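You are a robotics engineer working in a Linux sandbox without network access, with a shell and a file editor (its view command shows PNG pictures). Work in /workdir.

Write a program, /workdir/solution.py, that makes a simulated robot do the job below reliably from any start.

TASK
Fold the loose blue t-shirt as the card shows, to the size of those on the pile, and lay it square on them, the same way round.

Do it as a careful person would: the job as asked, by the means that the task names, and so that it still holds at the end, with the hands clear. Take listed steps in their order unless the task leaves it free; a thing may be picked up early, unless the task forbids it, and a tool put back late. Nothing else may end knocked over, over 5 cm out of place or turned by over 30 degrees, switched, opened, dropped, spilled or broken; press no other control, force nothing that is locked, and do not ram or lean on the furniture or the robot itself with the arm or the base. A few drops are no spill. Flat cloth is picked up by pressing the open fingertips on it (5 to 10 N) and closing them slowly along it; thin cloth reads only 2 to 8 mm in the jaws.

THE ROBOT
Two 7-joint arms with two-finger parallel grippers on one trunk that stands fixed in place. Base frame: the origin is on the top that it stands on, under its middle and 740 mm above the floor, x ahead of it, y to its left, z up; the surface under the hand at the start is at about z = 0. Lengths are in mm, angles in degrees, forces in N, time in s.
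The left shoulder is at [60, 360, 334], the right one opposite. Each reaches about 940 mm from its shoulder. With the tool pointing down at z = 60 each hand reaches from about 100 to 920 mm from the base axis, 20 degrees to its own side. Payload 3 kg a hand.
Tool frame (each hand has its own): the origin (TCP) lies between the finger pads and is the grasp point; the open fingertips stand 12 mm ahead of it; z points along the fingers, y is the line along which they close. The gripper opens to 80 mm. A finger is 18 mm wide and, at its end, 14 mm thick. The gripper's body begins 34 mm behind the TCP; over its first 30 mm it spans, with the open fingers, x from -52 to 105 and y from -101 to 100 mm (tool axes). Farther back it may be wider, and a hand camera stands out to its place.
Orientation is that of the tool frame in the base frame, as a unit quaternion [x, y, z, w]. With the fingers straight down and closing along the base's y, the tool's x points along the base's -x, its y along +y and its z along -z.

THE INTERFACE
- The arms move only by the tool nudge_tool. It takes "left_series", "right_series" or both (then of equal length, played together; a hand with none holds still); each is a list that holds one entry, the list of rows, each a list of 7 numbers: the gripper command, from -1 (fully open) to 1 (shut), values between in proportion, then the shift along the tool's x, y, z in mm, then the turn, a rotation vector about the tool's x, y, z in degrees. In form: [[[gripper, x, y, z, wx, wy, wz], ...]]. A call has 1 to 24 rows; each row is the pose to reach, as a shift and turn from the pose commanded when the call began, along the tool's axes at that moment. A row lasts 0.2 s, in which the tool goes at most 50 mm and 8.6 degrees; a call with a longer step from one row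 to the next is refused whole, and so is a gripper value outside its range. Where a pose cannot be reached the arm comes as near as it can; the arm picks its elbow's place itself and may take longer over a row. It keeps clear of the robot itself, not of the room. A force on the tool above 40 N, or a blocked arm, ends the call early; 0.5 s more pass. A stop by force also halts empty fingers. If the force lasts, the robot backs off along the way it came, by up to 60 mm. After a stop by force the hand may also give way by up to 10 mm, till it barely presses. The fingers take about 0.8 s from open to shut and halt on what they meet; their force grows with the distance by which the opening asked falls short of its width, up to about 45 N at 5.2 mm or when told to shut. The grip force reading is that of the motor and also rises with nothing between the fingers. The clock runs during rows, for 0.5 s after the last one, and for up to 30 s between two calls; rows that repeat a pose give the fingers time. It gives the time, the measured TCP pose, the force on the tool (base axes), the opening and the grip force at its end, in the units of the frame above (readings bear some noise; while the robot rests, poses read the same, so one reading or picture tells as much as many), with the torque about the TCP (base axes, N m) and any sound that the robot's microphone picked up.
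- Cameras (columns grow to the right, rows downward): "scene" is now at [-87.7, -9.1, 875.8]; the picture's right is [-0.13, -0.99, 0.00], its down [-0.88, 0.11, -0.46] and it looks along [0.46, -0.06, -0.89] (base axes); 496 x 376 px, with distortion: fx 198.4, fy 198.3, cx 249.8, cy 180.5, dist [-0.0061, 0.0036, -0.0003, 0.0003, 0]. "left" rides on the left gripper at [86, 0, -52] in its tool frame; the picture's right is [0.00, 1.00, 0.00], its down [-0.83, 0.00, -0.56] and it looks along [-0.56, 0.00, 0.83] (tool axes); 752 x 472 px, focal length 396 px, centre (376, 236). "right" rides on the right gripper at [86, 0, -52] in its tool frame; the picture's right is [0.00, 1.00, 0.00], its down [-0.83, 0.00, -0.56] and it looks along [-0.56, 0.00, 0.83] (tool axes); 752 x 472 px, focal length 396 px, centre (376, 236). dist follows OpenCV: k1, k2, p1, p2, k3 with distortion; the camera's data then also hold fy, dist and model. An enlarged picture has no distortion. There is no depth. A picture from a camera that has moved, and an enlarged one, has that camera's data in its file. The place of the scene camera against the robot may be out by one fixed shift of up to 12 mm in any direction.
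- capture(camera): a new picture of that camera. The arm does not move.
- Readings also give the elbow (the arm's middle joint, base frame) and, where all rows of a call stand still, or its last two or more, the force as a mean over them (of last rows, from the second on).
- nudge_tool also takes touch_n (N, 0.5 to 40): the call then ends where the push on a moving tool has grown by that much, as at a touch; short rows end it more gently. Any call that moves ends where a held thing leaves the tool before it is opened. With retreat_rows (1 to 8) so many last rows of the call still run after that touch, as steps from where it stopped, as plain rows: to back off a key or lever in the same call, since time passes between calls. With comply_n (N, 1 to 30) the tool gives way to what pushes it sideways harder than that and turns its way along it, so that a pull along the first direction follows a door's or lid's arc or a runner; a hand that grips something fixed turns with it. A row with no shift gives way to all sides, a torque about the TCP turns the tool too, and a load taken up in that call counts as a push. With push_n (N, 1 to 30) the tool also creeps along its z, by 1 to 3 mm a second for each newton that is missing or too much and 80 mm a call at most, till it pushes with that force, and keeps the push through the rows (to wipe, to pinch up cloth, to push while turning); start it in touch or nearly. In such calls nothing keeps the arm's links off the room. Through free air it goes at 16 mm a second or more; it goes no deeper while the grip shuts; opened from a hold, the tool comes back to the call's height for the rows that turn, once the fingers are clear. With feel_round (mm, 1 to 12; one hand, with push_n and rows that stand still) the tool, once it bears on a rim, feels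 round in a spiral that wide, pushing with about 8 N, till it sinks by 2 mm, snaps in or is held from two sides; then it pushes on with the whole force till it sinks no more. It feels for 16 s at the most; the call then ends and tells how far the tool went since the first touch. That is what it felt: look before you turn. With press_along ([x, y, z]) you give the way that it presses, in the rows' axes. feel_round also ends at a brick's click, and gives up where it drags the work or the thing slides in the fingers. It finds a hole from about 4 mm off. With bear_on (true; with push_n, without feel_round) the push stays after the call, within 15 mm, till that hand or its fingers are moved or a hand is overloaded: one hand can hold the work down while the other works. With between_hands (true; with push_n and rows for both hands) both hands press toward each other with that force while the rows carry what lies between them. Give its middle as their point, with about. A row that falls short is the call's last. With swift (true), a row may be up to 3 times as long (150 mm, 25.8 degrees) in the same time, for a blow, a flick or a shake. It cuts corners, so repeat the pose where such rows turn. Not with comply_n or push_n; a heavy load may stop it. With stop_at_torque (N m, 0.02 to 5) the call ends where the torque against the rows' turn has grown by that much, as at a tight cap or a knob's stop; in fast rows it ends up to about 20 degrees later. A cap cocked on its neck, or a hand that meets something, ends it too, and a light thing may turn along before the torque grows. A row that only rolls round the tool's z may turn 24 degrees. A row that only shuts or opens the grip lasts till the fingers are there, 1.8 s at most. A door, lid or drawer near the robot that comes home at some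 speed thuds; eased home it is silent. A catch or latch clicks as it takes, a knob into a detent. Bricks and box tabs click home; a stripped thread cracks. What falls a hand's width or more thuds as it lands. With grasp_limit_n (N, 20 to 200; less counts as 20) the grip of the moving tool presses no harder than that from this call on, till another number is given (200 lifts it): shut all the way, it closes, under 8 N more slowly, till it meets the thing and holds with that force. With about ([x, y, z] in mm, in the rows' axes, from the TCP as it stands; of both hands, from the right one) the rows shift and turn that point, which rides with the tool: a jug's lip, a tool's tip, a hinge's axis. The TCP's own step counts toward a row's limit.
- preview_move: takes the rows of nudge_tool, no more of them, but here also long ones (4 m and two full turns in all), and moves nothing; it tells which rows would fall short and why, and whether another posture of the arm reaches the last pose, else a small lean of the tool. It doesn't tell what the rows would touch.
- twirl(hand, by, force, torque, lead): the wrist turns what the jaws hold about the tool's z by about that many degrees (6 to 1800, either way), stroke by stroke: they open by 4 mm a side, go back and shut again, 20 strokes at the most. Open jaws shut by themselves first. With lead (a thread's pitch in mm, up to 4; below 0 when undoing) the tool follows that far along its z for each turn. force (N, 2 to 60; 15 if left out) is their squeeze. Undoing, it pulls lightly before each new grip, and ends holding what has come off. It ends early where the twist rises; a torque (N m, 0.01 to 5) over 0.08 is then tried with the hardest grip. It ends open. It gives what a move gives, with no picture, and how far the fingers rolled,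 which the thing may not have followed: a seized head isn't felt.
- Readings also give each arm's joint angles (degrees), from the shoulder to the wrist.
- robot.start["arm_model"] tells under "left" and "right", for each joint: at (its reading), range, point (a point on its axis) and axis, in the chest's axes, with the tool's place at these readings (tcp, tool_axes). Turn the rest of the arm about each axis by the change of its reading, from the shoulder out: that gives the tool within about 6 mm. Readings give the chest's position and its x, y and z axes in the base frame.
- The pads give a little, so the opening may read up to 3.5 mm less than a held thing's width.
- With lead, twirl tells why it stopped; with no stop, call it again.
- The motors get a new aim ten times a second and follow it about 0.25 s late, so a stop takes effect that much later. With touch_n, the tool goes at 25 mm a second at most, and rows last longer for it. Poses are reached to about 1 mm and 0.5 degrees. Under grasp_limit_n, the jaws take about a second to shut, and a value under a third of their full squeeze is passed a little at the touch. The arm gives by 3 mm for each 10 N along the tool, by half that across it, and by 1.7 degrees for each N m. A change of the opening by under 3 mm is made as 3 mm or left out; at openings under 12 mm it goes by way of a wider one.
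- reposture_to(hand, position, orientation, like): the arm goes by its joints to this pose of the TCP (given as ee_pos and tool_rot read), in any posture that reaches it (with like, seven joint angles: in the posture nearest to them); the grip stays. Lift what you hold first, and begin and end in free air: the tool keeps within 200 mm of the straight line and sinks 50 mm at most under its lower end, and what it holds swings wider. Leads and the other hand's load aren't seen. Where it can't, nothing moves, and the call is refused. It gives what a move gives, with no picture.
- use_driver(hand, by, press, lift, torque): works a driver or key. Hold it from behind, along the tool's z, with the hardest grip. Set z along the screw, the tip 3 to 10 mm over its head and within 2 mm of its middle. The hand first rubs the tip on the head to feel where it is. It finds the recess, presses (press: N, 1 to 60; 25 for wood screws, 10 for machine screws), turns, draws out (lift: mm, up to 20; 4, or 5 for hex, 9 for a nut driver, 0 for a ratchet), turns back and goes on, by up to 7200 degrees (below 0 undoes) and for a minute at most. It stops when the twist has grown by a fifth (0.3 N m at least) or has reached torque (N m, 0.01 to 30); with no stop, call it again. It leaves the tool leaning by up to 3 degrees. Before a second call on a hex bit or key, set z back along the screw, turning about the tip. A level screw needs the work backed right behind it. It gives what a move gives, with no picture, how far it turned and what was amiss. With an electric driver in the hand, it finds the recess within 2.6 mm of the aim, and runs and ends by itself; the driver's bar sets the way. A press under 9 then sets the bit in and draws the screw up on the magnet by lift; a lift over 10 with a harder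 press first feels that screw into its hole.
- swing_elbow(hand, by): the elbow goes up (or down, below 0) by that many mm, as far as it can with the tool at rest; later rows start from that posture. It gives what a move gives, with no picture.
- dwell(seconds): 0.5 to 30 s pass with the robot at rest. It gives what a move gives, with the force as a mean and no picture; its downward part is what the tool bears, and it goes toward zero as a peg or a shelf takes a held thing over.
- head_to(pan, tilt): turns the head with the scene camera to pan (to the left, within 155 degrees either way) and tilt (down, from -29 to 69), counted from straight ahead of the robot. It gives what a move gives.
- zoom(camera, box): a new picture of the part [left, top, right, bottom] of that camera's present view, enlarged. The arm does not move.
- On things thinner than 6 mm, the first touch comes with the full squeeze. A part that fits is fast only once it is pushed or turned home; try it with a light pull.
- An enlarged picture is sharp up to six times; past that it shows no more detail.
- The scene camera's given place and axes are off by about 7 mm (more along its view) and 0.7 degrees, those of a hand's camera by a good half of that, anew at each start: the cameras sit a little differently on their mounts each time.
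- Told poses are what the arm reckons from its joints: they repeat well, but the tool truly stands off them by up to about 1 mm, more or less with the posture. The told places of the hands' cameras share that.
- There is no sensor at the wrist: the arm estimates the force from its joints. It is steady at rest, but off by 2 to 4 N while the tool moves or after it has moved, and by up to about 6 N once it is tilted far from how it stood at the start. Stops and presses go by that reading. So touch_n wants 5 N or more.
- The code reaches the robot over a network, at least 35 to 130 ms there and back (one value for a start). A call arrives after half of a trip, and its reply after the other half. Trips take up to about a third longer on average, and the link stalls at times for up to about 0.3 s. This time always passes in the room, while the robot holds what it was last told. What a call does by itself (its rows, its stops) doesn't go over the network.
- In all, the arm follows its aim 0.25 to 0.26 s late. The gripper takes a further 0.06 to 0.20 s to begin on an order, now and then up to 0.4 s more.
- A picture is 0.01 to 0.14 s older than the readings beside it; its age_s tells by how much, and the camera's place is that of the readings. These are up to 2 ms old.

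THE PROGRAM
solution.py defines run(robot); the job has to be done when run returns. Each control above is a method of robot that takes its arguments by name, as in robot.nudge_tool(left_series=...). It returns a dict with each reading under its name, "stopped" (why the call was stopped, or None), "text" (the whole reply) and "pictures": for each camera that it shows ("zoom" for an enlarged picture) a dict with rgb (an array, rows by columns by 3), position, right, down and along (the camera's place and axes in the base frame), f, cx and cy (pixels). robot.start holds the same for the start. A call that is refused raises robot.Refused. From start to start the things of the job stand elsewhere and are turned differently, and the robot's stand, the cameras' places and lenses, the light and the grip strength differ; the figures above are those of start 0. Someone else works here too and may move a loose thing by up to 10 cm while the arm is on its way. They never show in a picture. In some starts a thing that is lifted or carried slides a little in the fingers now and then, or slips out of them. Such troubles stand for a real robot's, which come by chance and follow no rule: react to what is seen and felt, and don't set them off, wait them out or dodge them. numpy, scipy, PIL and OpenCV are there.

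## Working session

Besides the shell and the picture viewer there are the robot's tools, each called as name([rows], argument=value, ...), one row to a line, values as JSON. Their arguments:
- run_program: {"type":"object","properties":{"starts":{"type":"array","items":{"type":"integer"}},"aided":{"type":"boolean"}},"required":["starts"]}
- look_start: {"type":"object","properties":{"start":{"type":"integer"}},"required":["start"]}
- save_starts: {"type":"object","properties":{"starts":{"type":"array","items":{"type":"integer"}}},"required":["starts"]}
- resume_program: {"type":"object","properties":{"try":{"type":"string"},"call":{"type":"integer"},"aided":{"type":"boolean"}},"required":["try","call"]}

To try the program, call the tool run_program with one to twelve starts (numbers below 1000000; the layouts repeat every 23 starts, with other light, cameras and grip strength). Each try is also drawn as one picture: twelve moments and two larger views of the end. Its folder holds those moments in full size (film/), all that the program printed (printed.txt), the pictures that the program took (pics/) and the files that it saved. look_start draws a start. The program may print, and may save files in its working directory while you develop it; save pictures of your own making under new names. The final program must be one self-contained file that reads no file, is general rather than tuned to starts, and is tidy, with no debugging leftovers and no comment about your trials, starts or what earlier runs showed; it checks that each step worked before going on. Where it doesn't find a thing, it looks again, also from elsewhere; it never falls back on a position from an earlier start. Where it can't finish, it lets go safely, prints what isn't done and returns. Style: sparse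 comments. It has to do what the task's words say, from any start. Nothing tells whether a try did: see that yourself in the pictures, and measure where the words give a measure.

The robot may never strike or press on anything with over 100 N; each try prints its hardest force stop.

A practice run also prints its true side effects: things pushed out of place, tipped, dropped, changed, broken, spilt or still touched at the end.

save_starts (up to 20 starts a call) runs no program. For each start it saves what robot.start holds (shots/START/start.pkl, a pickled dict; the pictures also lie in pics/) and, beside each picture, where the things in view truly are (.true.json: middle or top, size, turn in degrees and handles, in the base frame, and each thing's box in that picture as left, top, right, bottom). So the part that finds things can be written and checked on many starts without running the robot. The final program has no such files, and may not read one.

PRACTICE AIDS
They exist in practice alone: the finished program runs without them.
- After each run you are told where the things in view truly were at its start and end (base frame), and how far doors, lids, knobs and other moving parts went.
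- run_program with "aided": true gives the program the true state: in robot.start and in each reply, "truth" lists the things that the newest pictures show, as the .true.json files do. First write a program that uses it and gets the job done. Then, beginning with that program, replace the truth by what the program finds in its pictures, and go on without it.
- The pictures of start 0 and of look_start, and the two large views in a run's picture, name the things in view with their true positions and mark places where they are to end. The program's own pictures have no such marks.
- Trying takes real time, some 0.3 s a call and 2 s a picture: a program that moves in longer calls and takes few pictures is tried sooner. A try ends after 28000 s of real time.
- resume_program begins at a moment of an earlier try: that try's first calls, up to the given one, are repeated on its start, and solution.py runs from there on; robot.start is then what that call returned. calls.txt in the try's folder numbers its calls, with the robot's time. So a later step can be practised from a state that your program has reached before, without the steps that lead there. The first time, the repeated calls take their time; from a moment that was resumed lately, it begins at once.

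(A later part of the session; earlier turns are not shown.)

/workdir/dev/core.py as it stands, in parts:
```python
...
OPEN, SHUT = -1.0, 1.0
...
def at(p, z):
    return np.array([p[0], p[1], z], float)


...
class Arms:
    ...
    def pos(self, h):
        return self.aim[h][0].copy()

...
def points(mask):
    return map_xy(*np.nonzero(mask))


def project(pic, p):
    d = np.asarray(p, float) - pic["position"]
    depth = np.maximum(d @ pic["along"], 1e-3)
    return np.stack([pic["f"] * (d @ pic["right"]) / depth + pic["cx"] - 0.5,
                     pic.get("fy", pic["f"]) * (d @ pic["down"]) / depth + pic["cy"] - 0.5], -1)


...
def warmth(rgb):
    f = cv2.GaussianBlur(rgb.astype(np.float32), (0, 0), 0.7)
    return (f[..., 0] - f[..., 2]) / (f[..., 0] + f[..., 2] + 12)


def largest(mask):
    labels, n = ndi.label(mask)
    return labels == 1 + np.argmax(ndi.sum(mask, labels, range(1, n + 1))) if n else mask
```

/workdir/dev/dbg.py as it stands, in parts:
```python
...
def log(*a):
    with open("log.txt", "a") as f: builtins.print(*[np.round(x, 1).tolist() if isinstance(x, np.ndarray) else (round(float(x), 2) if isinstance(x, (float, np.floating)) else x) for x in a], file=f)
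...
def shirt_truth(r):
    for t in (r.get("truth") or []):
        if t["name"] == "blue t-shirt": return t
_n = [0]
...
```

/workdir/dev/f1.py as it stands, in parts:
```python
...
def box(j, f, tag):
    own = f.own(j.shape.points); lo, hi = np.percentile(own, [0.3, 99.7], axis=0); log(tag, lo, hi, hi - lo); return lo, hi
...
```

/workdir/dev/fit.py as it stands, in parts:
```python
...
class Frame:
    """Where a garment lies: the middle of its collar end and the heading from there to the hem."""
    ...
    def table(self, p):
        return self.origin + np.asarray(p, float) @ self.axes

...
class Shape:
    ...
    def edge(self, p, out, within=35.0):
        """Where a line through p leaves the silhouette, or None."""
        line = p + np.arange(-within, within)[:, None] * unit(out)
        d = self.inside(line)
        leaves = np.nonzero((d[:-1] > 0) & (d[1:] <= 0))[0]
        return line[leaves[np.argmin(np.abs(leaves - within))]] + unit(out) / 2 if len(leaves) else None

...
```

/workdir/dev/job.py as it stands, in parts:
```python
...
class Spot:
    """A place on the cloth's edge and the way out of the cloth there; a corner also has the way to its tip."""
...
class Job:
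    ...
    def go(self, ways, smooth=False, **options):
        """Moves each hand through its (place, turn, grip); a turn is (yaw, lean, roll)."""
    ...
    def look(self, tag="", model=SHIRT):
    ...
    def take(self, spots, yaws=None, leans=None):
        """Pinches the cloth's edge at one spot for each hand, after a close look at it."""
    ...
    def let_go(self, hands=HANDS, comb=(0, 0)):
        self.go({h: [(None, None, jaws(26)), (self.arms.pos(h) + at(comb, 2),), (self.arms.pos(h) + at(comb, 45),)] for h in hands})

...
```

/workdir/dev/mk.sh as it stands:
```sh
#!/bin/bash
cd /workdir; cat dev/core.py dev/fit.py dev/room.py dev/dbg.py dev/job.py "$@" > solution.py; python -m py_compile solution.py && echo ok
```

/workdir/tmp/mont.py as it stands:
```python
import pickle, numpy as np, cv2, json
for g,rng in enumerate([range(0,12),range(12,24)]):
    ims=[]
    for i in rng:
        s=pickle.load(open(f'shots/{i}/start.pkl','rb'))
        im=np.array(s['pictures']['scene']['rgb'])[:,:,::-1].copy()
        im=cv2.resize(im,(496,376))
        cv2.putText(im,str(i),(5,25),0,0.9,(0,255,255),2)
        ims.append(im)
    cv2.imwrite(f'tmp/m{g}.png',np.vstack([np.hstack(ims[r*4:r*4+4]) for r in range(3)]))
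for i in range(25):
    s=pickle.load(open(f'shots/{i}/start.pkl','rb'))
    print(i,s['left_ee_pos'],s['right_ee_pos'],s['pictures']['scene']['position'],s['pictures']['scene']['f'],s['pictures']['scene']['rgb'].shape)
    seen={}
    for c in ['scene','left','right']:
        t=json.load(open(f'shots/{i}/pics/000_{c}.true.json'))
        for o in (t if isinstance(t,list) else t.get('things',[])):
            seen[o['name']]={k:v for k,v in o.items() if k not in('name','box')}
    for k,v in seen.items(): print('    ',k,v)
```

```bash
cd /workdir; ls runs/030_start1 runs/030_start1/pics runs/030_start1/film; cat runs/030_start1/log.txt; tail -12 runs/030_start1/trace.txt | cut -c1-220; cat dev/mont.py; cat dev/e8.py dev/e13.py dev/e14.py
```

```text
runs/030_start1:
calls.txt
film
film.png
log.txt
pics
printed.txt
solution.py
trace.txt
v01_a.png
v02_pile.png

runs/030_start1/film:
00_200s.png
01_200s.png
02_214s.png
03_214s.png
04_226s.png
05_226s.png
06_241s.png
07_241s.png
08_254s.png
09_254s.png
10_265s.png
11_265s.png

runs/030_start1/pics:
140_left.json
140_left.png
143_left.json
143_left.png
147_right.json
147_right.png
151_right.json
151_right.png
153_right.json
153_right.png
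156_right.json
156_right.png
158_right.json
158_right.png
162_right.json
162_right.png
   truth [[197, -46, 11], [208, 41, 17], [356, 53, 18], [354, -52, 9], [227, -3, 6]] open 0.29 top 40.0
package [-111.9, -15.2] [112.1, 225.1] [224.0, 240.4]
  take right [413.6, -13.7] [89.0, -12.0, 0.0] 56.0
  fine right [12.0, 10.0] [9.5, 10.0]
  pinch 245.2 {'right': ([422.3, -3.6, 18.0], 4.6, 4.3)}
margins [82, 112, 112, 77, 20, -29, -42, -64, -62, -57, -53, -21, 36]
   truth [[285, -501, 63], [300, -566, 72], [163, -633, 80], [138, -544, 71], [253, -552, 70]] open 0.28 top 100.0
233.8 w69 n5 {} l [431.4, 70.0, 620.3] e[-0.6, 0.0, 0.3] q[19, 9, 13, 62, 16, 131, 41] w79.8 g0.3 F[-0.9, -0.3, 1.8] | r [380.1, -399.8, 420.0] e[0.1, 0.2, 0.0] q[-58, -56, 35, 142, 29, 89, -38] w80.2 g0.1 F[1.5, -0.4, -
237.3 w71 n8 {} l [480.1, 400.7, 500.7] e[0.1, 0.7, 0.7] q[5, -24, -8, 119, -3, 86, -2] w79.8 g0.2 F[1.3, 0.5, 0.0]
240.7 w73 n14 {} r [411.3, -13.4, 99.1] e[-2.3, 0.3, -0.9] q[-64, -47, 113, 129, 47, 53, -73] w44.1 g0.0 F[1.9, -1.4, -0.9]
241.9 w76 n2 {} r [421.5, -4.2, 37.6] e[-1.6, -0.6, -1.4] q[-73, -53, 122, 124, 52, 49, -75] w44.1 g0.1 F[2.8, 0.1, 0.0]
245.2 w93 n6 {} r [422.3, -3.6, 18.0] e[-0.8, 0.0, 1.0] q[-75, -55, 125, 123, 55, 47, -76] w4.6 g22.8 F[-0.1, -2.3, 4.3]
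249.8 w115 n20 {} r [353.2, -290.6, 74.6] e[-1.4, -0.2, -0.4] q[-74, -46, 99, 158, 68, 62, -24] w4.2 g22.9 F[2.8, 0.8, -2.1]
253.3 w130 n14 {} r [268.8, -528.6, 142.6] e[-1.4, -0.8, 0.6] q[-99, -42, 76, 164, 38, 60, -52] w4.2 g23.4 F[2.1, -0.2, -1.2]
255.2 w139 n5 {} r [252.7, -616.8, 142.2] e[-1.3, -0.2, 0.2] q[-116, -34, 77, 161, 37, 47, -63] w4.2 g22.9 F[3.5, -0.6, -2.5]
258.6 w157 n13 {} r [78.1, -614.6, 87.9] e[-0.8, -0.4, 1.9] q[-162, -28, 92, 164, 34, 49, -37] w4.2 g23.0 F[2.1, -0.2, 0.1]
260.1 w165 n3 {} r [68.7, -617.5, 132.1] e[-0.7, -0.1, 1.1] q[-149, -34, 75, 164, 32, 58, -38] w25.8 g0.1 F[0.9, -0.6, -1.2]
263.3 w166 n13 {} r [201.1, -578.7, 451.0] e[0.1, 0.3, 1.0] q[-104, -62, 40, 140, 7, 99, -83] w79.8 g0.0 F[2.1, -1.0, -0.5]
import sys, cv2, numpy as np, os
# usage: mont.py out cols width files...
out, cols, w = sys.argv[1], int(sys.argv[2]), int(sys.argv[3])
ims=[]
for f in sys.argv[4:]:
    im=cv2.imread(f)
    im=cv2.resize(im,(w,int(im.shape[0]*w/im.shape[1])),interpolation=cv2.INTER_AREA if im.shape[1]>w else cv2.INTER_CUBIC)
    cv2.putText(im,os.path.basename(f)[:-4],(3,14),0,0.45,(0,255,255),1)
    ims.append(im)
rows=[]
for i in range(0,len(ims),cols):
    r=ims[i:i+cols]; h=max(a.shape[0] for a in r)
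    r=[np.pad(a,((0,h-a.shape[0]),(0,0),(0,0))) for a in r]+[np.zeros((h,w,3),np.uint8)]*(cols-len(r))
    rows.append(np.hstack(r))
cv2.imwrite(out,np.vstack(rows))
PARK = {"left": ([430, 390, 370], ori(0)), "right": ([400, -320, 400], ori(0))}
def tool(h, p, across, wall=900):
    """closes across the direction `across`"""
    out = np.asarray(p[:2]) - FOOT[h]; r = np.linalg.norm(out)
    yaw = wrap(heading(across) - heading(out) * 0.5, 180) + heading(out) * 0.5
    lean = -np.clip((335 - r) * 0.3, 0, 30) * np.sign(along(yaw) @ out)
    if p[0] > wall - 120: lean = 20 * np.sign(along(yaw)[0])
    return ori(yaw, lean)
class Job:
    def __init__(s, robot):
        s.robot = robot; s.a = Arms(robot); s.k = which(robot)
        robot.head_to(pan=0, tilt=58)
        s.ref = robot.capture(camera="scene")["pictures"]["scene"]
        s.shift = np.zeros(2)
    def look(s, tag=None):
        uv = project(s.ref, [[x, y, 0] for x in (60, 780) for y in (-330, 520)])
        box = np.r_[uv.min(0), uv.max(0)].clip(0, [496, 376, 496, 376])
        r = s.robot.zoom(camera="scene", box=[int(v) for v in box])
        s.top = top_view(r["pictures"]["zoom"]); s.t = shirt_truth(r)
        m = (warmth(s.top) < -0.3) & (MAP[..., 1] > -330) & (MAP[..., 0] > 70)
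        s.mask = ndi.binary_fill_holes(largest(ndi.binary_opening(m)))
        s.P = points(s.mask)
        if tag: save(s.top, tag, t=s.t)
    def tip(s, d):
        P = s.P; k = P @ unit(d); tip = P[k > k.max() - 3].mean(0)
        return tip, unit(P[np.linalg.norm(P - tip, axis=1) < 45].mean(0) - tip)
    def fine(s, h):
        pass
    def pinch(s, spots, z0=32, mm=56):
        a = s.a
        a.move({h: [(at(p, 140), q, jaws(mm)), (at(p, z0),)] for h, (p, q) in spots.items()})
        t0 = a.now["t"]
        if s.k % 2:
            for h, (p, q) in spots.items(): a.move({h: (at(p, 6),)}, step=5, touch_n=6)
            a.move({h: (a.pos(h) - [0, 0, 1.0], None, SHUT) for h in spots}, rest=4)
        else:
            a.play({h: [(*a.aim[h], g) for g in [jaws(mm)] * 7 + list(np.linspace(jaws(mm), 1, 6)[1:]) + [1]] for h in spots}, push_n=7)
        log("pinch", a.now["t"], a.now["t"] - t0, {h: (a.now[h + "_ee_pos"], a.width(h), a.now[h + "_gripper_force"], a.now[h + "_wrist_force"][2]) for h in spots})
    def let_go(s, hands=HANDS):
        a = s.a
        a.move({h: [(None, None, jaws(50)), (a.pos(h) + [0, 0, 60],), (at(a.pos(h) * 0.7 + 0.3 * np.array(PARK[h][0]), 300 if h == "right" else 220),), PARK[h]] for h in hands})
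def T(t, i): return np.array(t["own_corners"][i][:2])
def run(robot):
    j = Job(robot); a = j.a
    a.move({"left": ([420, 170, 430], ori(0, -34)), "right": ([230, -600, 430], ori(0, -34))})
    robot.capture(camera="left"); robot.capture(camera="right")
    a.move(PARK)
    j.look("heap")
    w = (warmth(j.top) > 0.16)[:, 250:400].mean(1) > 0.6
    wall = MAP_X - np.argmax(w) * CELL; log("wall", wall)
    c = j.P.mean(0); s2 = T(j.t, 3); u = unit(c - s2); p = s2 + u * 22
    q = tool("left", p, u)
    for cand in (q, ori(0, -25), ori(-45, -25), ori(-90, 0), ori(-90, 20)):
        if a.reaches({"left": [(at(p, 140), cand), (at(p, 14), cand)]}): q = cand; break
    j.pinch({"left": (p, q)}, z0=40)
    a.move({"left": [(at(p + [30, 0], 150),), ([380, 200, 450], ori(0)), ([430, 400, 620], ori(0))]}, rest=2)
    a.move({"left": [([430, 400, 545],), ([425, 340, 515],), ([370, -50, 90], ori(-20)), ([360, -110, 28],)]})
    j.let_go(["left"]); j.look("rope")
    sp = {}
    for h, d, i in (("left", [0, 1], 1), ("right", [0, -1], 3)):
        tip, u = j.tip(d); log(h, "tip", tip, "truth", T(j.t, i))
        p = T(j.t, i) + u * 20
        sp[h] = (p, tool(h, p, u))
    j.pinch(sp)
    L = dist(a.pos("left"), a.pos("right")) - 4; log("L", L)
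    def pair(x, yc, z, L, lean=0, turn=0):
        e = along(90 + turn) * L / 2
        return {"left": (at(np.array([x, yc]) + e, z), ori(0, lean)), "right": (at(np.array([x, yc]) - e, z), ori(0, lean))}
    def path(pts): return {h: [p[h] for p in pts] for h in HANDS}
    yc = -125 + L / 2
    a.move(path([pair(380, yc, 200, L), pair(330, yc, 420, L), pair(240, yc, 400, L)]), rest=2)
    a.move(path([pair(240, yc, 335, L), pair(300, yc, 305, L), pair(wall - 100, yc, 60, L, 10), pair(wall - 75, yc, 28, L, 15)]))
    j.let_go(); j.look("tri")
    sp = {}
    for h, d, i in (("left", [0.5, 1], 1), ("right", [-1, 0], 2)):
        tip, u = j.tip(d); log(h, "tip", tip, "truth", T(j.t, i))
        p = T(j.t, i) + u * 20
        sp[h] = (p, tool(h, p, [1, 0] if h == "left" else [1, 0.6], wall))
    a.move({"right": ([350, -50, 300],)})
    j.pinch(sp)
    L0 = dist(a.pos("left"), a.pos("right")); log("L", L0)
    L = max(L0 - 4, 300); yc = 110
    a.move(path([pair(400, 220, 250, L0 - 5, 0, -25), pair(300, yc + 30, 570, L), pair(170, yc, 550, L, 0, -8)]), rest=3)
    log("hang", shirt_truth(robot.capture(camera="scene"))["own_corners"])
    a.move(path([pair(170, yc, 490, L, 0, -8), pair(215, yc, 465, L, 0, -6), pair(wall - 90, yc, 70, L, 15), pair(wall - 55, yc, 26, L, 22)]))
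    j.let_go(); j.look("flat")
    a.move({"left": ([wall - 250, 110, 500], ori(0, -34), OPEN)})
    r = robot.capture(camera="left"); save(top_view(r["pictures"]["left"]), "flatL", t=shirt_truth(r))
PARK = {"left": ([430, 390, 370], ori(0)), "right": ([400, -320, 400], ori(0))}
def path(*pts): return {h: [p[h] for p in pts] for h in HANDS}
def facing(h, across):
    """closes along `across`"""
    mid = -30 if h == "left" else 30
    return wrap(heading(across) + 90 - mid * 2, 180) + mid * 2
class Job:
    def __init__(s, robot):
        s.robot = robot; s.a = Arms(robot); s.wall = 738
    def look(s, tag):
        for h in HANDS:
            if abs(s.a.now[h + "_joint angles"][2]) > 30: s.a.reposture(h, *PARK[h])
        s.a.move({"left": ([s.wall - 270, 80, 500], ori(0, -34), OPEN), "right": PARK["right"]})
        r = s.robot.capture(camera="left"); s.top = top_view(r["pictures"]["left"]); s.t = shirt_truth(r)
        s.shape = Shape(ndi.binary_fill_holes(largest(ndi.binary_opening((warmth(s.top) < -0.3) & (MAP[..., 1] > -330)))))
        s.f = s.shape.fits(SHIRT)[0]
        save(s.top, tag, t=s.t, lines=[s.f.table(np.vstack([HALF, HALF[::-1] * [-1, 1]]))]); log(tag, s.shape.agreement(s.f, SHIRT).mean())
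    def pinch(s, spots, mm=36):
        a = s.a
        a.move({h: [(at(p, 220), q, jaws(mm)), (at(p, 120),)] for h, (p, q, out) in spots.items()})
        for h, (p, q, out) in spots.items():
            top = top_view(s.robot.capture(camera=h)["pictures"][h])
            e = Shape(largest(ndi.binary_opening(warmth(top) < -0.25))).edge(p, out)
            log("  fine", h, e - p); spots[h] = (e - out * 12, q)
        a.move({h: (at(p, 30),) for h, (p, q) in spots.items()})
        low = {h: 12 * abs(q.apply([0, 0, 1])[2]) + 9 * abs(q.apply([1, 0, 0])[2]) for h, (p, q) in spots.items()}
        a.play({h: [(at(p, low[h] + z), q, g) for z, g in [(10, jaws(mm)), (4, jaws(mm)), (0.8, jaws(mm)), (0.8, jaws(mm)), (0.8, SHUT), (0.8, SHUT)]] for h, (p, q) in spots.items()})
        log("pinch", a.now["t"], {h: (a.now[h + "_ee_pos"], a.width(h), a.now[h + "_wrist_force"][2]) for h in spots})
        if not all(1 < a.width(h) < 20 for h in spots): raise SystemExit
    def let_go(s, hands=HANDS):
        a = s.a
        a.move({h: [(None, None, jaws(30)), (a.pos(h) + [0, 0, 60],), (at(a.pos(h), 300),), PARK[h]] for h in hands})
    def lay(s, L, D, R, bias, tag):
        a = s.a; yc = 20; x0 = s.wall - 125 - D
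        def pair(x, z, b=bias, L=L): return {"left": ([x, yc + L / 2, z], ori(R["left"] + b)), "right": ([x, yc - L / 2, z], ori(R["right"] - b))}
        a.glide(path(pair(x0 + 120, D * 0.55), pair(x0 + 60, D + 45), pair(x0, D + 45)))
        r = s.robot.capture(camera="scene"); log("hang", shirt_truth(r)["own_corners"], a.width("left"), a.width("right"), D + 45)
        a.glide(path(pair(x0, D + 10), pair(x0 + 50, D - 20), pair(x0 + D - 110, 135), pair(x0 + D + 10, 22, 0)))
        s.let_go(); s.look(tag)
    def top_lay(s, v, bias, tag):
        a = s.a; f = s.shape.refine(s.f, TOP)
        u = np.interp(v, HALF[2:7, 0], HALF[2:7, 1])
        P = sorted((f.table([sg * v, u]) for sg in (1, -1)), key=lambda p: -p[1])
        turn = wrap(90 - heading(P[0] - P[1]))
        R = {"left": -90, "right": 90}
        s.pinch({h: (p, ori(R[h] - turn), -f.down) for h, p in zip(HANDS, P)})
        log("L", dist(a.pos("left"), a.pos("right")))
        s.lay(2 * v + 2, 458 - u, R, bias, tag)
    def hem_lay(s, tag):
        a = s.a; f = s.f
        P = sorted((f.table([sg * 150, 458]) for sg in (1, -1)), key=lambda p: -p[1])
        turn = wrap(90 - heading(P[0] - P[1]))
        R = {"left": -90, "right": 90}; spots = {}
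        for h, p in zip(HANDS, P):
            spots[h] = (p, ori(R[h] - turn), f.down)
            if not a.reaches({h: [(at(p, 150), spots[h][1]), (at(p + [8, 0], 13), spots[h][1])]}):
                R[h] = 0; out = unit(p - f.table([0, 458])); spots[h] = (p + out * 16 - f.down * 16, ori(-turn, -25), out)
        s.pinch(spots)
        L = dist(a.pos("left"), a.pos("right")); log("L", L)
        s.lay(L + 2, 455, R, 0, tag)
def run(robot):
    j = Job(robot); j.look("a")
    j.hem_lay("hem")
    j.top_lay(160, 0, "v160")
    j.hem_lay("hem")
    j.top_lay(190, 0, "v190")
def pair(c, z, span, down=0.0):
    e = perp(along(down)) * span / 2
    return {"left": at(np.add(c, e), z), "right": at(np.subtract(c, e), z)}
def hem_lay(j, double):
    f = j.frame; a = j.arms; wall = j.room.wall
    P = sorted((f.table([sg * 166, 458]) for sg in (1, -1)), key=lambda p: -p[1])
    e = unit(P[0] - P[1])
    j.take({h: Spot(p, e * sg, e * sg + f.down) for h, p, sg in zip(HANDS, P, (1, -1))})
    L = dist(a.pos("left"), a.pos("right")); log("L", L)
    L += 6; Y = [{h: 0 for h in HANDS}] * 9
    if double:
        j.carry([pair((300, 0), 250, L), pair((260, 0), 490, L), pair((200, 0), 490, L)], Y, smooth=True)
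        j.carry([pair((200, 0), 455, L), pair((420, 0), 280, L), pair((wall - 70, 0), 300, L)], Y, smooth=True)
        j.robot.capture(camera="scene")
        j.carry([pair((wall - 35, 0), 490, L)], Y, smooth=True)
    else:
        j.carry([pair((330, 0), 250, L), pair((500, 0), 490, L), pair((wall - 35, 0), 490, L)], Y, smooth=True)
    r = j.robot.capture(camera="scene"); log("hang", shirt_truth(r)["own_corners"], shirt_truth(r)["neck"])
    x = wall - 35
    j.carry([pair((x, 0), 460, L), pair((x - 50, 0), 425, L), pair((x - 360, 0), 130, L), pair((x - 470, 0), 22, L)], Y, smooth=True)
    j.let_go(); j.look("B")
def sleeves(j):
    f = j.frame; a = j.arms
    sp = {}
    for h in HANDS:
        sg = np.sign(f.side[1]) * (1 if h == "left" else -1)
        out = unit(np.array([sg * 0.95, 0.3]) @ f.axes)
        sp[h] = Spot(j.shape.tip(f.table([sg * 250, 125]), out, 70), out, out, inset=14)
    j.take(sp)
    goal = {h: f.table([np.sign(f.side[1]) * (1 if h == "left" else -1) * 264, 108]) for h in HANDS}
    j.go({h: [(at(a.pos(h), 45),), (at(goal[h], 45),), (at(goal[h], 18),)] for h in HANDS}, step=25)
    j.let_go(); j.look("pulled")
def fold(j, h, spot, sg, target, tag):
    f = j.frame; a = j.arms
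    mirror = lambda yaw: wrap(2 * (f.heading + 180) - yaw)
    j.take({h: spot})
    p = a.pos(h)[:2]; goal = f.table(target); r = dist(p, goal) / 2
    y0 = j.turns[h][0]; y1 = y0 + wrap(mirror(y0) - y0, 180)
    ts = np.linspace(0, np.pi, 6)[1:]
    j.carry([{h: at(p + (goal - p) * (1 - np.cos(t)) / 2, 22 + min(r, 100) * 0.7 * np.sin(t))} for t in ts], [{h: y0 + (y1 - y0) * t / np.pi} for t in ts], step=30)
    j.let_go([h]); j.look(tag, None)
def run(robot):
    j = Job(robot); j.turns["left"] = (0, -34, 0); j.look("a")
    hem_lay(j, True)
    sleeves(j)
    f = j.frame; W = 104
    for h in HANDS:
        sg = np.sign(f.side[1]) * (1 if h == "left" else -1); m = np.array([sg, 1])
        cuff = Spot(f.table([240, 157] * m), ([0.81, 0.58] * m) @ f.axes)
        hem = lambda: Spot(j.shape.tip(f.table([150, 450] * m), m @ f.axes, 60), f.side * sg, m @ f.axes)
        steps = [lambda: fold(j, h, cuff, sg, [2 * W - 230, 150] * m, h + "sleeve"), lambda: fold(j, h, hem(), sg, [2 * W - 158, 442] * m, h + "hem")]
        for s in steps if h == "left" else steps[::-1]: s()
```

```bash
cd /workdir && python dev/mont.py tmp/m.png 3 520 runs/030_start1/pics/14[37]_*.png runs/030_start1/pics/15[1368]_right.png runs/030_start1/pics/162_right.png runs/030_start1/film/0[89]*.png
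```

```text
(no output)
```

View /workdir/tmp/m.png

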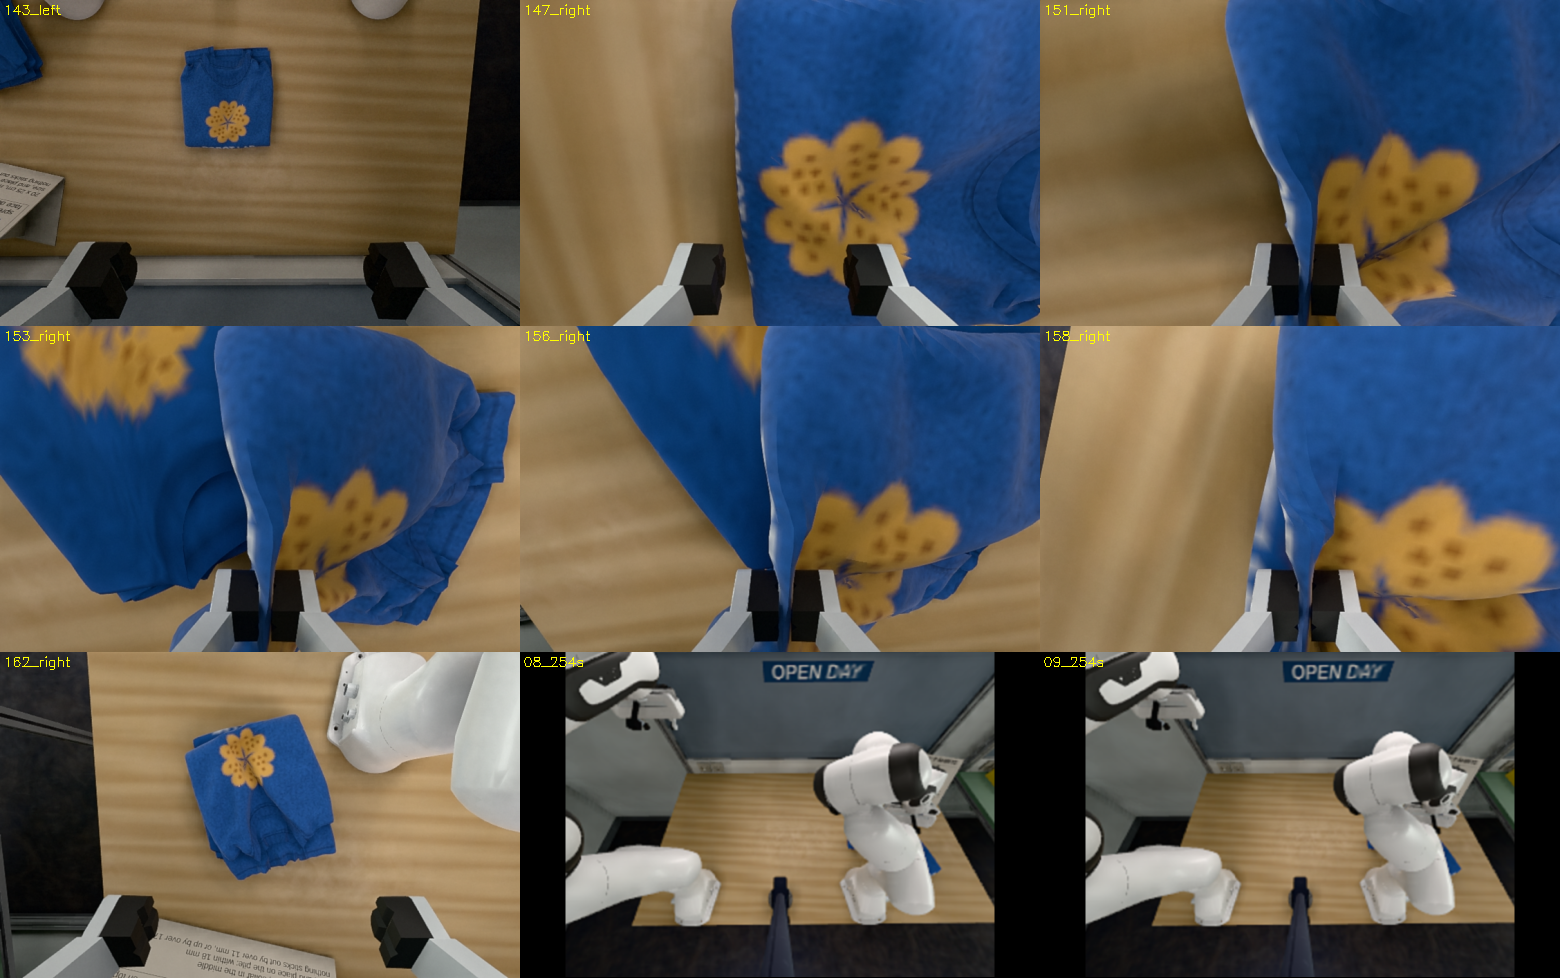

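```bash
cd /workdir && cat > dev/e24.py <<'EOF'
def watch(j, tag):
    r = j.robot.capture(camera="left"); im = r["pictures"]["left"]["rgb"][:, :, ::-1]
    _n[0] += 1; cv2.imwrite(f"w{_n[0]:02d}_{tag}.png", im); log(tag, shirt_truth(r)["top_z"])
def run(robot):
    j = Job(robot); a = j.arms; j.turns["left"] = (0, -20, 0); j.look("a", None)
    f = Frame((200, -10), -1)
    lo, hi = box(j, f, "package")
    s = Spot(j.shape.edge(f.table([(lo[0] + hi[0]) / 2, hi[1]]), f.down), f.down, inset=9, opening=40, thick=5)
    j.go({"left": ([330, 330, 230], (-90, 15, 0))})
    j.take({"right": s}, {"right": {f.heading + 90: 0}}, -6)
    p = a.pos("right")[:2]
    for ds, z, roll in ((10, 36, 30), (40, 36, 30), (50, 60, 35), (60, 90, 40), (60, 120, 40), (120, 50, 35), (140, 26, 10)):
        j.go({"right": (at(p + ds * f.down, z), (f.heading + 90, -6, roll))}, step=30); watch(j, f"z{z}")
    j.let_go(["right"], comb=f.down * 10); watch(j, "free")
    j.look("b", None); box(j, f, "after")
EOF
dev/mk.sh dev/tow.py dev/f1.py dev/f2.py dev/e24.py
```

```text
ok
```

resume_program(try="029_start1", call=105, aided=true)

```text
start 1: the program ran to its end; ended at 261 s after 27 calls; force stops 0; side effects: none; picture: runs/031_start1/film.png
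truly, at the start (base frame, mm): blue t-shirt middle [180.0, -105.0, 26.0], its own corners (two of the hem, then the upper outer ends) [[121.0, -112.0, 6.0], [159.0, -74.0, 2.0], [181.0, -140.0, 1.0], [219.0, 36.0, 7.0]], the middle of its top edge [229.0, -79.0, 2.0], 20% lying open; folding card middle [557.0, -654.0, 133.0], turned -104.0 degrees; folded blue t-shirt middle [181.0, -579.0, 52.0], turned -71.0 degrees
truly, at the end (base frame, mm): blue t-shirt middle [463.0, 5.0, 14.0], its own corners (two of the hem, then the upper outer ends) [[318.0, -22.0, 12.0], [338.0, 64.0, 17.0], [491.0, 54.0, 18.0], [475.0, -44.0, 8.0]], the middle of its top edge [367.0, 24.0, 6.0], 29% lying open
```

```bash
cd /workdir && d=$(ls -d runs/* | tail -1); echo $d; cat $d/log.txt; python dev/mont.py tmp/m.png 3 500 $d/w*.png $d/v02*.png
```

```text
runs/031_start1
   truth [[197, -46, 11], [208, 41, 17], [356, 53, 18], [354, -52, 9], [227, -3, 6]] open 0.29 top 40.0
package [-111.1, -15.2] [112.2, 225.3] [223.3, 240.5]
  take right [415.8, -13.2] [89.0, -6.0, 0.0] 56.0
  fine right [12.0, 20.0] [10.5, 20.0]
  pinch 245.6 {'right': ([424.9, 6.5, 17.4], 3.8, 4.9)}
z36 41.0
z36 42.0
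z60 62.0
z90 91.0
z120 122.0
z50 51.0
z26 44.0
free 41.0
   truth [[318, -22, 12], [338, 64, 17], [491, 54, 18], [475, -44, 8], [367, 24, 6]] open 0.29 top 41.0
after [-96.1, 108.2] [126.3, 370.6] [222.4, 262.4][ WARN:0@0.094] global loadsave.cpp:275 findDecoder imread_('runs/031_start1/v02*.png'): can't open/read file: check file path/integrity
Traceback (most recent call last):
  File "/workdir/dev/mont.py", line 7, in <module>
    im=cv2.resize(im,(w,int(im.shape[0]*w/im.shape[1])),interpolation=cv2.INTER_AREA if im.shape[1]>w else cv2.INTER_CUBIC)
                            ^^^^^^^^
AttributeError: 'NoneType' object has no attribute 'shape'
```

View /workdir/tmp/m.png

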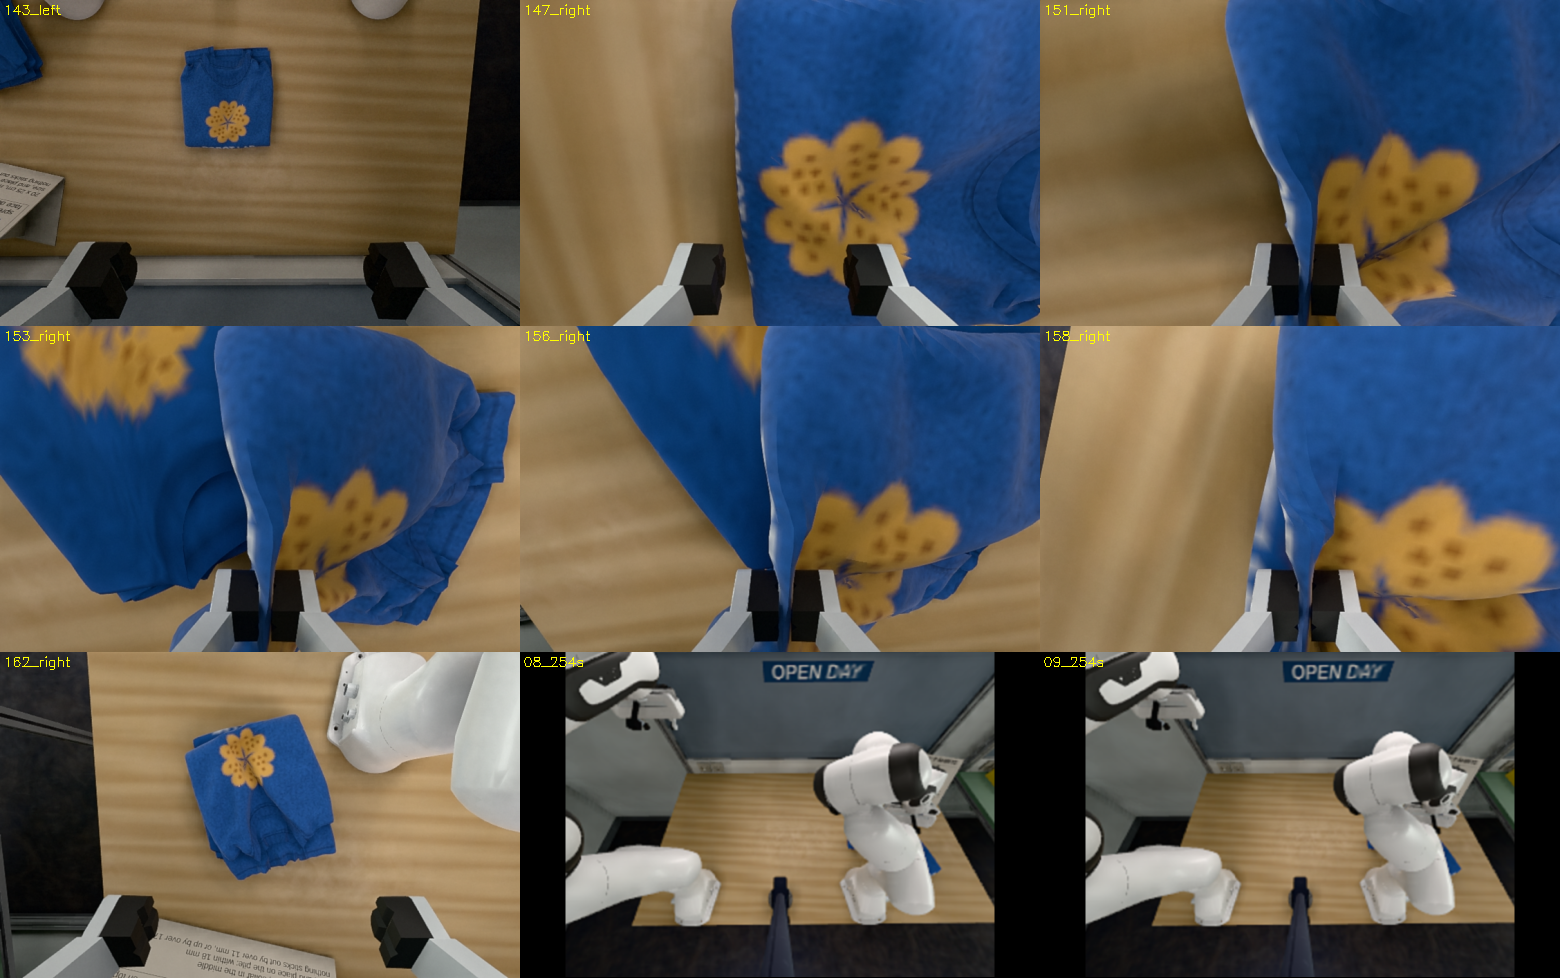

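```bash
cd /workdir && d=$(ls -d runs/* | tail -1); ls $d; python - <<'EOF'
import cv2,glob
d=sorted(glob.glob('runs/*'))[-1]
for f in sorted(glob.glob(d+'/w*.png')):
    im=cv2.imread(f); cv2.imwrite('tmp/c_'+f.split('/')[-1], cv2.rotate(im[0:330,120:640],cv2.ROTATE_180))
EOF
python dev/mont.py tmp/m.png 3 480 tmp/c_w*.png $(ls $d/pics/*left.png | tail -1); rm tmp/c_*
```

```text
calls.txt
film
film.png
log.txt
pics
printed.txt
solution.py
trace.txt
v01_a.png
v10_b.png
w02_z36.png
w03_z36.png
w04_z60.png
w05_z90.png
w06_z120.png
w07_z50.png
w08_z26.png
w09_free.png
```

View /workdir/tmp/m.png

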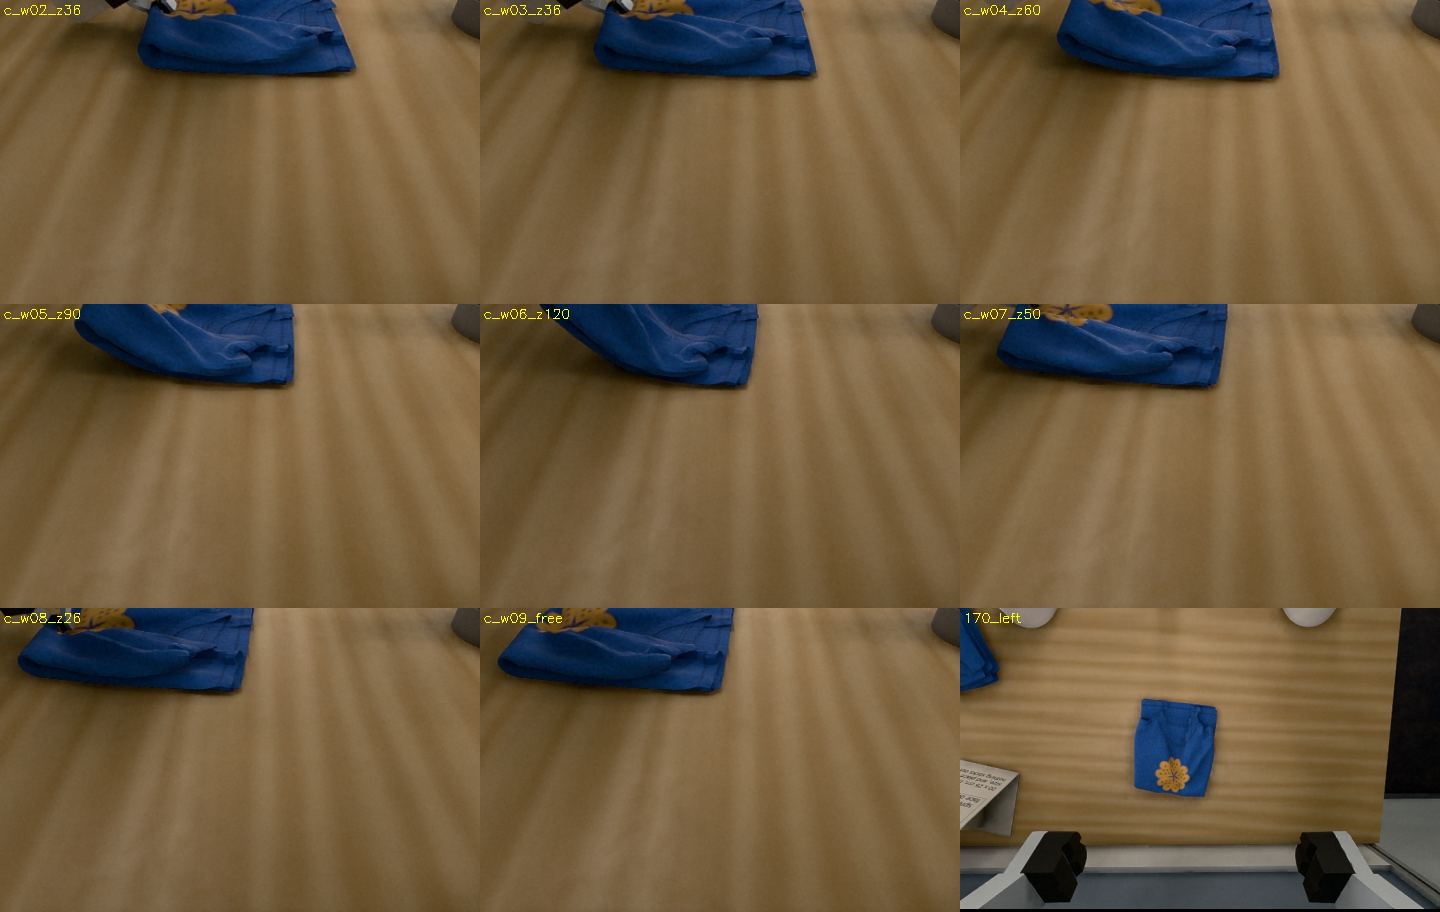

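```bash
cd /workdir && grep -H "top" runs/02[2389]_*/log.txt | cut -c1-170; cat > dev/scan.py <<'EOF'
def relief(pics, centre, size=170, heights=np.arange(-6, 130, 2.0)):
    """Heights on a 2 mm grid round a place, from pictures taken side by side."""
    g = np.arange(size, -size, -2.0)
    xy = np.stack(np.meshgrid(g + centre[0], g + centre[1], indexing="ij"), -1)
    greys = []
    for p in pics:
        v = np.log(np.asarray(p["rgb"], np.float32).sum(2) + 20)
        greys.append(cv2.GaussianBlur(v, (0, 0), 0.8) - cv2.GaussianBlur(v, (0, 0), 5))
    blur = lambda v: cv2.GaussianBlur(v, (0, 0), 2.5)
    score = []
    for z in heights:
        P = np.dstack([xy, np.full(xy.shape[:2], z)])
        w = np.array([cv2.remap(v, project(p, P).astype(np.float32), None, cv2.INTER_LINEAR) for p, v in zip(pics, greys)])
        score.append(blur(w.mean(0) ** 2) / (blur((w ** 2).mean(0)) + 1e-6))
    return ndi.median_filter(heights[np.argmax(score, 0)], 5), xy
def scan(j, h, c, tag, z0=0, d=55, zc=250):
    pics = []
    for dx, dy in ((0, d), (d, 0), (0, -d), (-d, 0)):
        j.go({h: (at(np.add(c, [dx + 42, dy]), z0 + zc - 30), (0, -34, 0), OPEN)}, rest=1)
        r = j.robot.capture(camera=h); pics.append(r["pictures"][h])
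    pickle.dump(pics, open(f"scan_{tag}.pkl", "wb"))
    Z, xy = relief(pics, c, heights=np.arange(z0 - 6, z0 + 70, 2.0))
    im = cv2.remap(np.asarray(pics[0]["rgb"]), project(pics[0], np.dstack([xy, Z])).astype(np.float32), None, cv2.INTER_LINEAR)
    col = cv2.applyColorMap(np.clip((Z - z0) * 255 / 50, 0, 255).astype(np.uint8), cv2.COLORMAP_JET)
    m = ndi.binary_erosion(ndi.binary_fill_holes(largest(warmth(im) < -0.25)), iterations=3)
    log("scan", tag, np.percentile(Z[m] - z0, [5, 25, 50, 75, 90, 97, 99.5]), "truth top", (shirt_truth(r) or {}).get("top_z"))
    _n[0] += 1; cv2.imwrite(f"s{_n[0]:02d}_{tag}.png", cv2.resize(np.hstack([np.clip(im[:, :, ::-1] * 1.6, 0, 255).astype(np.uint8), col]), None, fx=2, fy=2))
EOF
cat > dev/e25.py <<'EOF'
def run(robot):
    j = Job(robot); a = j.arms; j.turns["left"] = (0, -20, 0); j.look("a", None)
    c = j.shape.points.mean(0) + 12
    if np.ptp(j.shape.points[:, 0]) > 350:
        scan(j, "left", c + [120, 0], "far"); scan(j, "left", c - [90, 0], "near")
    else: scan(j, "left", c, "pk")
EOF
dev/mk.sh dev/scan.py dev/e25.py
```

```text
runs/022_start1/log.txt:   truth [[211, -157, 7], [229, 161, 9], [605, 246, 6], [583, -254, 10], [690, -14, 2]] open 0.96 top 27.0
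runs/022_start1/log.txt:   truth [[202, -154, 4], [224, 56, 19], [595, -56, 15], [570, -253, 10], [686, -15, 2]] open 0.74 top 27.0
runs/022_start1/log.txt:   truth [[207, -58, 17], [220, 40, 19], [591, -38, 16], [572, 0, 28], [683, -16, 2]] open 0.54 top 29.0
runs/022_start1/log.txt:   truth [[682, -57, 6], [671, 26, 8], [592, -39, 15], [580, 13, 19], [682, -14, 2]] open 0.28 top 42.0
runs/023_start1/log.txt:   truth [[682, -57, 6], [671, 26, 8], [592, -39, 15], [580, 13, 19], [682, -14, 2]] open 0.28 top 42.0
runs/023_start1/log.txt:   truth [[318, 43, 6], [414, 56, 6], [342, 126, 15], [392, 146, 22], [376, 38, 2]] open 0.28 top 39.0
runs/023_start1/log.txt:   truth [[407, -37, 2], [571, -17, 2], [441, -12, 11], [487, -31, 4], [487, 9, 2]] open 0.26 top 71.0
runs/028_start1/log.txt:   truth [[207, -58, 17], [220, 40, 19], [591, -38, 16], [572, 0, 28], [683, -16, 2]] open 0.54 top 29.0
runs/028_start1/log.txt:   truth [[611, -79, 8], [612, 53, 10], [553, -37, 15], [535, 11, 21], [645, -14, 2]] open 0.3 top 39.0
runs/029_start1/log.txt:   truth [[207, -58, 17], [220, 40, 19], [591, -38, 16], [572, 0, 28], [683, -16, 2]] open 0.54 top 29.0
runs/029_start1/log.txt:   truth [[197, -46, 11], [208, 41, 17], [356, 53, 18], [354, -52, 9], [227, -3, 6]] open 0.29 top 40.0
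ok
```

resume_program(try="029_start1", call=105, aided=true)

```text
start 1: the program ran to its end; ended at 242 s after 11 calls; force stops 0; side effects: none; picture: runs/032_start1/film.png
truly, at the start (base frame, mm): blue t-shirt middle [180.0, -105.0, 26.0], its own corners (two of the hem, then the upper outer ends) [[121.0, -112.0, 6.0], [159.0, -74.0, 2.0], [181.0, -140.0, 1.0], [219.0, 36.0, 7.0]], the middle of its top edge [229.0, -79.0, 2.0], 20% lying open; folding card middle [557.0, -654.0, 133.0], turned -104.0 degrees; folded blue t-shirt middle [181.0, -579.0, 52.0], turned -71.0 degrees
truly, at the end (base frame, mm): blue t-shirt middle [330.0, -3.0, 14.0], its own corners (two of the hem, then the upper outer ends) [[197.0, -46.0, 11.0], [208.0, 41.0, 17.0], [356.0, 53.0, 18.0], [354.0, -52.0, 9.0]], the middle of its top edge [227.0, -3.0, 6.0], 29% lying open
```

resume_program(try="022_start1", call=88, aided=true)

```text
start 1: the program crashed; ended at 207 s after 4 calls; force stops 0; side effects: pressed on shirt bench with the arm or base; picture: runs/033_start1/film.png
truly, at the start (base frame, mm): blue t-shirt middle [180.0, -105.0, 26.0], its own corners (two of the hem, then the upper outer ends) [[121.0, -112.0, 6.0], [159.0, -74.0, 2.0], [181.0, -140.0, 1.0], [219.0, 36.0, 7.0]], the middle of its top edge [229.0, -79.0, 2.0], 20% lying open; folding card middle [557.0, -654.0, 133.0], turned -104.0 degrees; folded blue t-shirt middle [181.0, -579.0, 52.0], turned -71.0 degrees
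truly, at the end (base frame, mm): blue t-shirt middle [463.0, -9.0, 7.0], its own corners (two of the hem, then the upper outer ends) [[207.0, -58.0, 17.0], [220.0, 40.0, 19.0], [591.0, -38.0, 16.0], [572.0, 0.0, 28.0]], the middle of its top edge [683.0, -16.0, 2.0], 54% lying open
Traceback (most recent call last):
  File "solution.py", line 513, in run
    scan(j, "left", c + [120, 0], "far"); scan(j, "left", c - [90, 0], "near")
    ~~~~^^^^^^^^^^^^^^^^^^^^^^^^^^^^^^^^
  File "solution.py", line 500, in scan
    j.go({h: (at(np.add(c, [dx + 42, dy]), z0 + zc - 30), (0, -34, 0), OPEN)}, rest=1)
    ~~~~^^^^^^^^^^^^^^^^^^^^^^^^^^^^^^^^^^^^^^^^^^^^^^^^^^^^^^^^^^^^^^^^^^^^^^^^^^^^^^
  File "solution.py", line 414, in go
    raise Trouble("a move fell short")
<run_path>.Trouble: a move fell short
```

```bash
cd /workdir && for d in $(ls -d runs/* | tail -2); do cat $d/log.txt; done; python dev/mont.py tmp/m.png 2 680 $(for d in $(ls -d runs/* | tail -2); do ls $d/s0*.png; done)
```

```text
   truth [[197, -46, 11], [208, 41, 17], [356, 53, 18], [354, -52, 9], [227, -3, 6]] open 0.29 top 40.0
scan pk [16.0, 24.0, 34.0, 40.0, 42.0, 44.0, 46.0] truth top 40.0
   truth [[207, -58, 17], [220, 40, 19], [591, -38, 16], [572, 0, 28], [683, -16, 2]] open 0.54 top 29.0
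206.7 STOP stopped in row 10 (left hand): the arm was blocked (hand on something outside); the commanded pose is now the measured o
206.7 SHORT left [559.8, 57.7, 301.9] aim [609.6, 54.3, 220.0] [12.3, 28.3, 17.6, 83.5, 7.5, 98.4, 28.5] ls: cannot access 'runs/033_start1/s0*.png': No such file or directory
```

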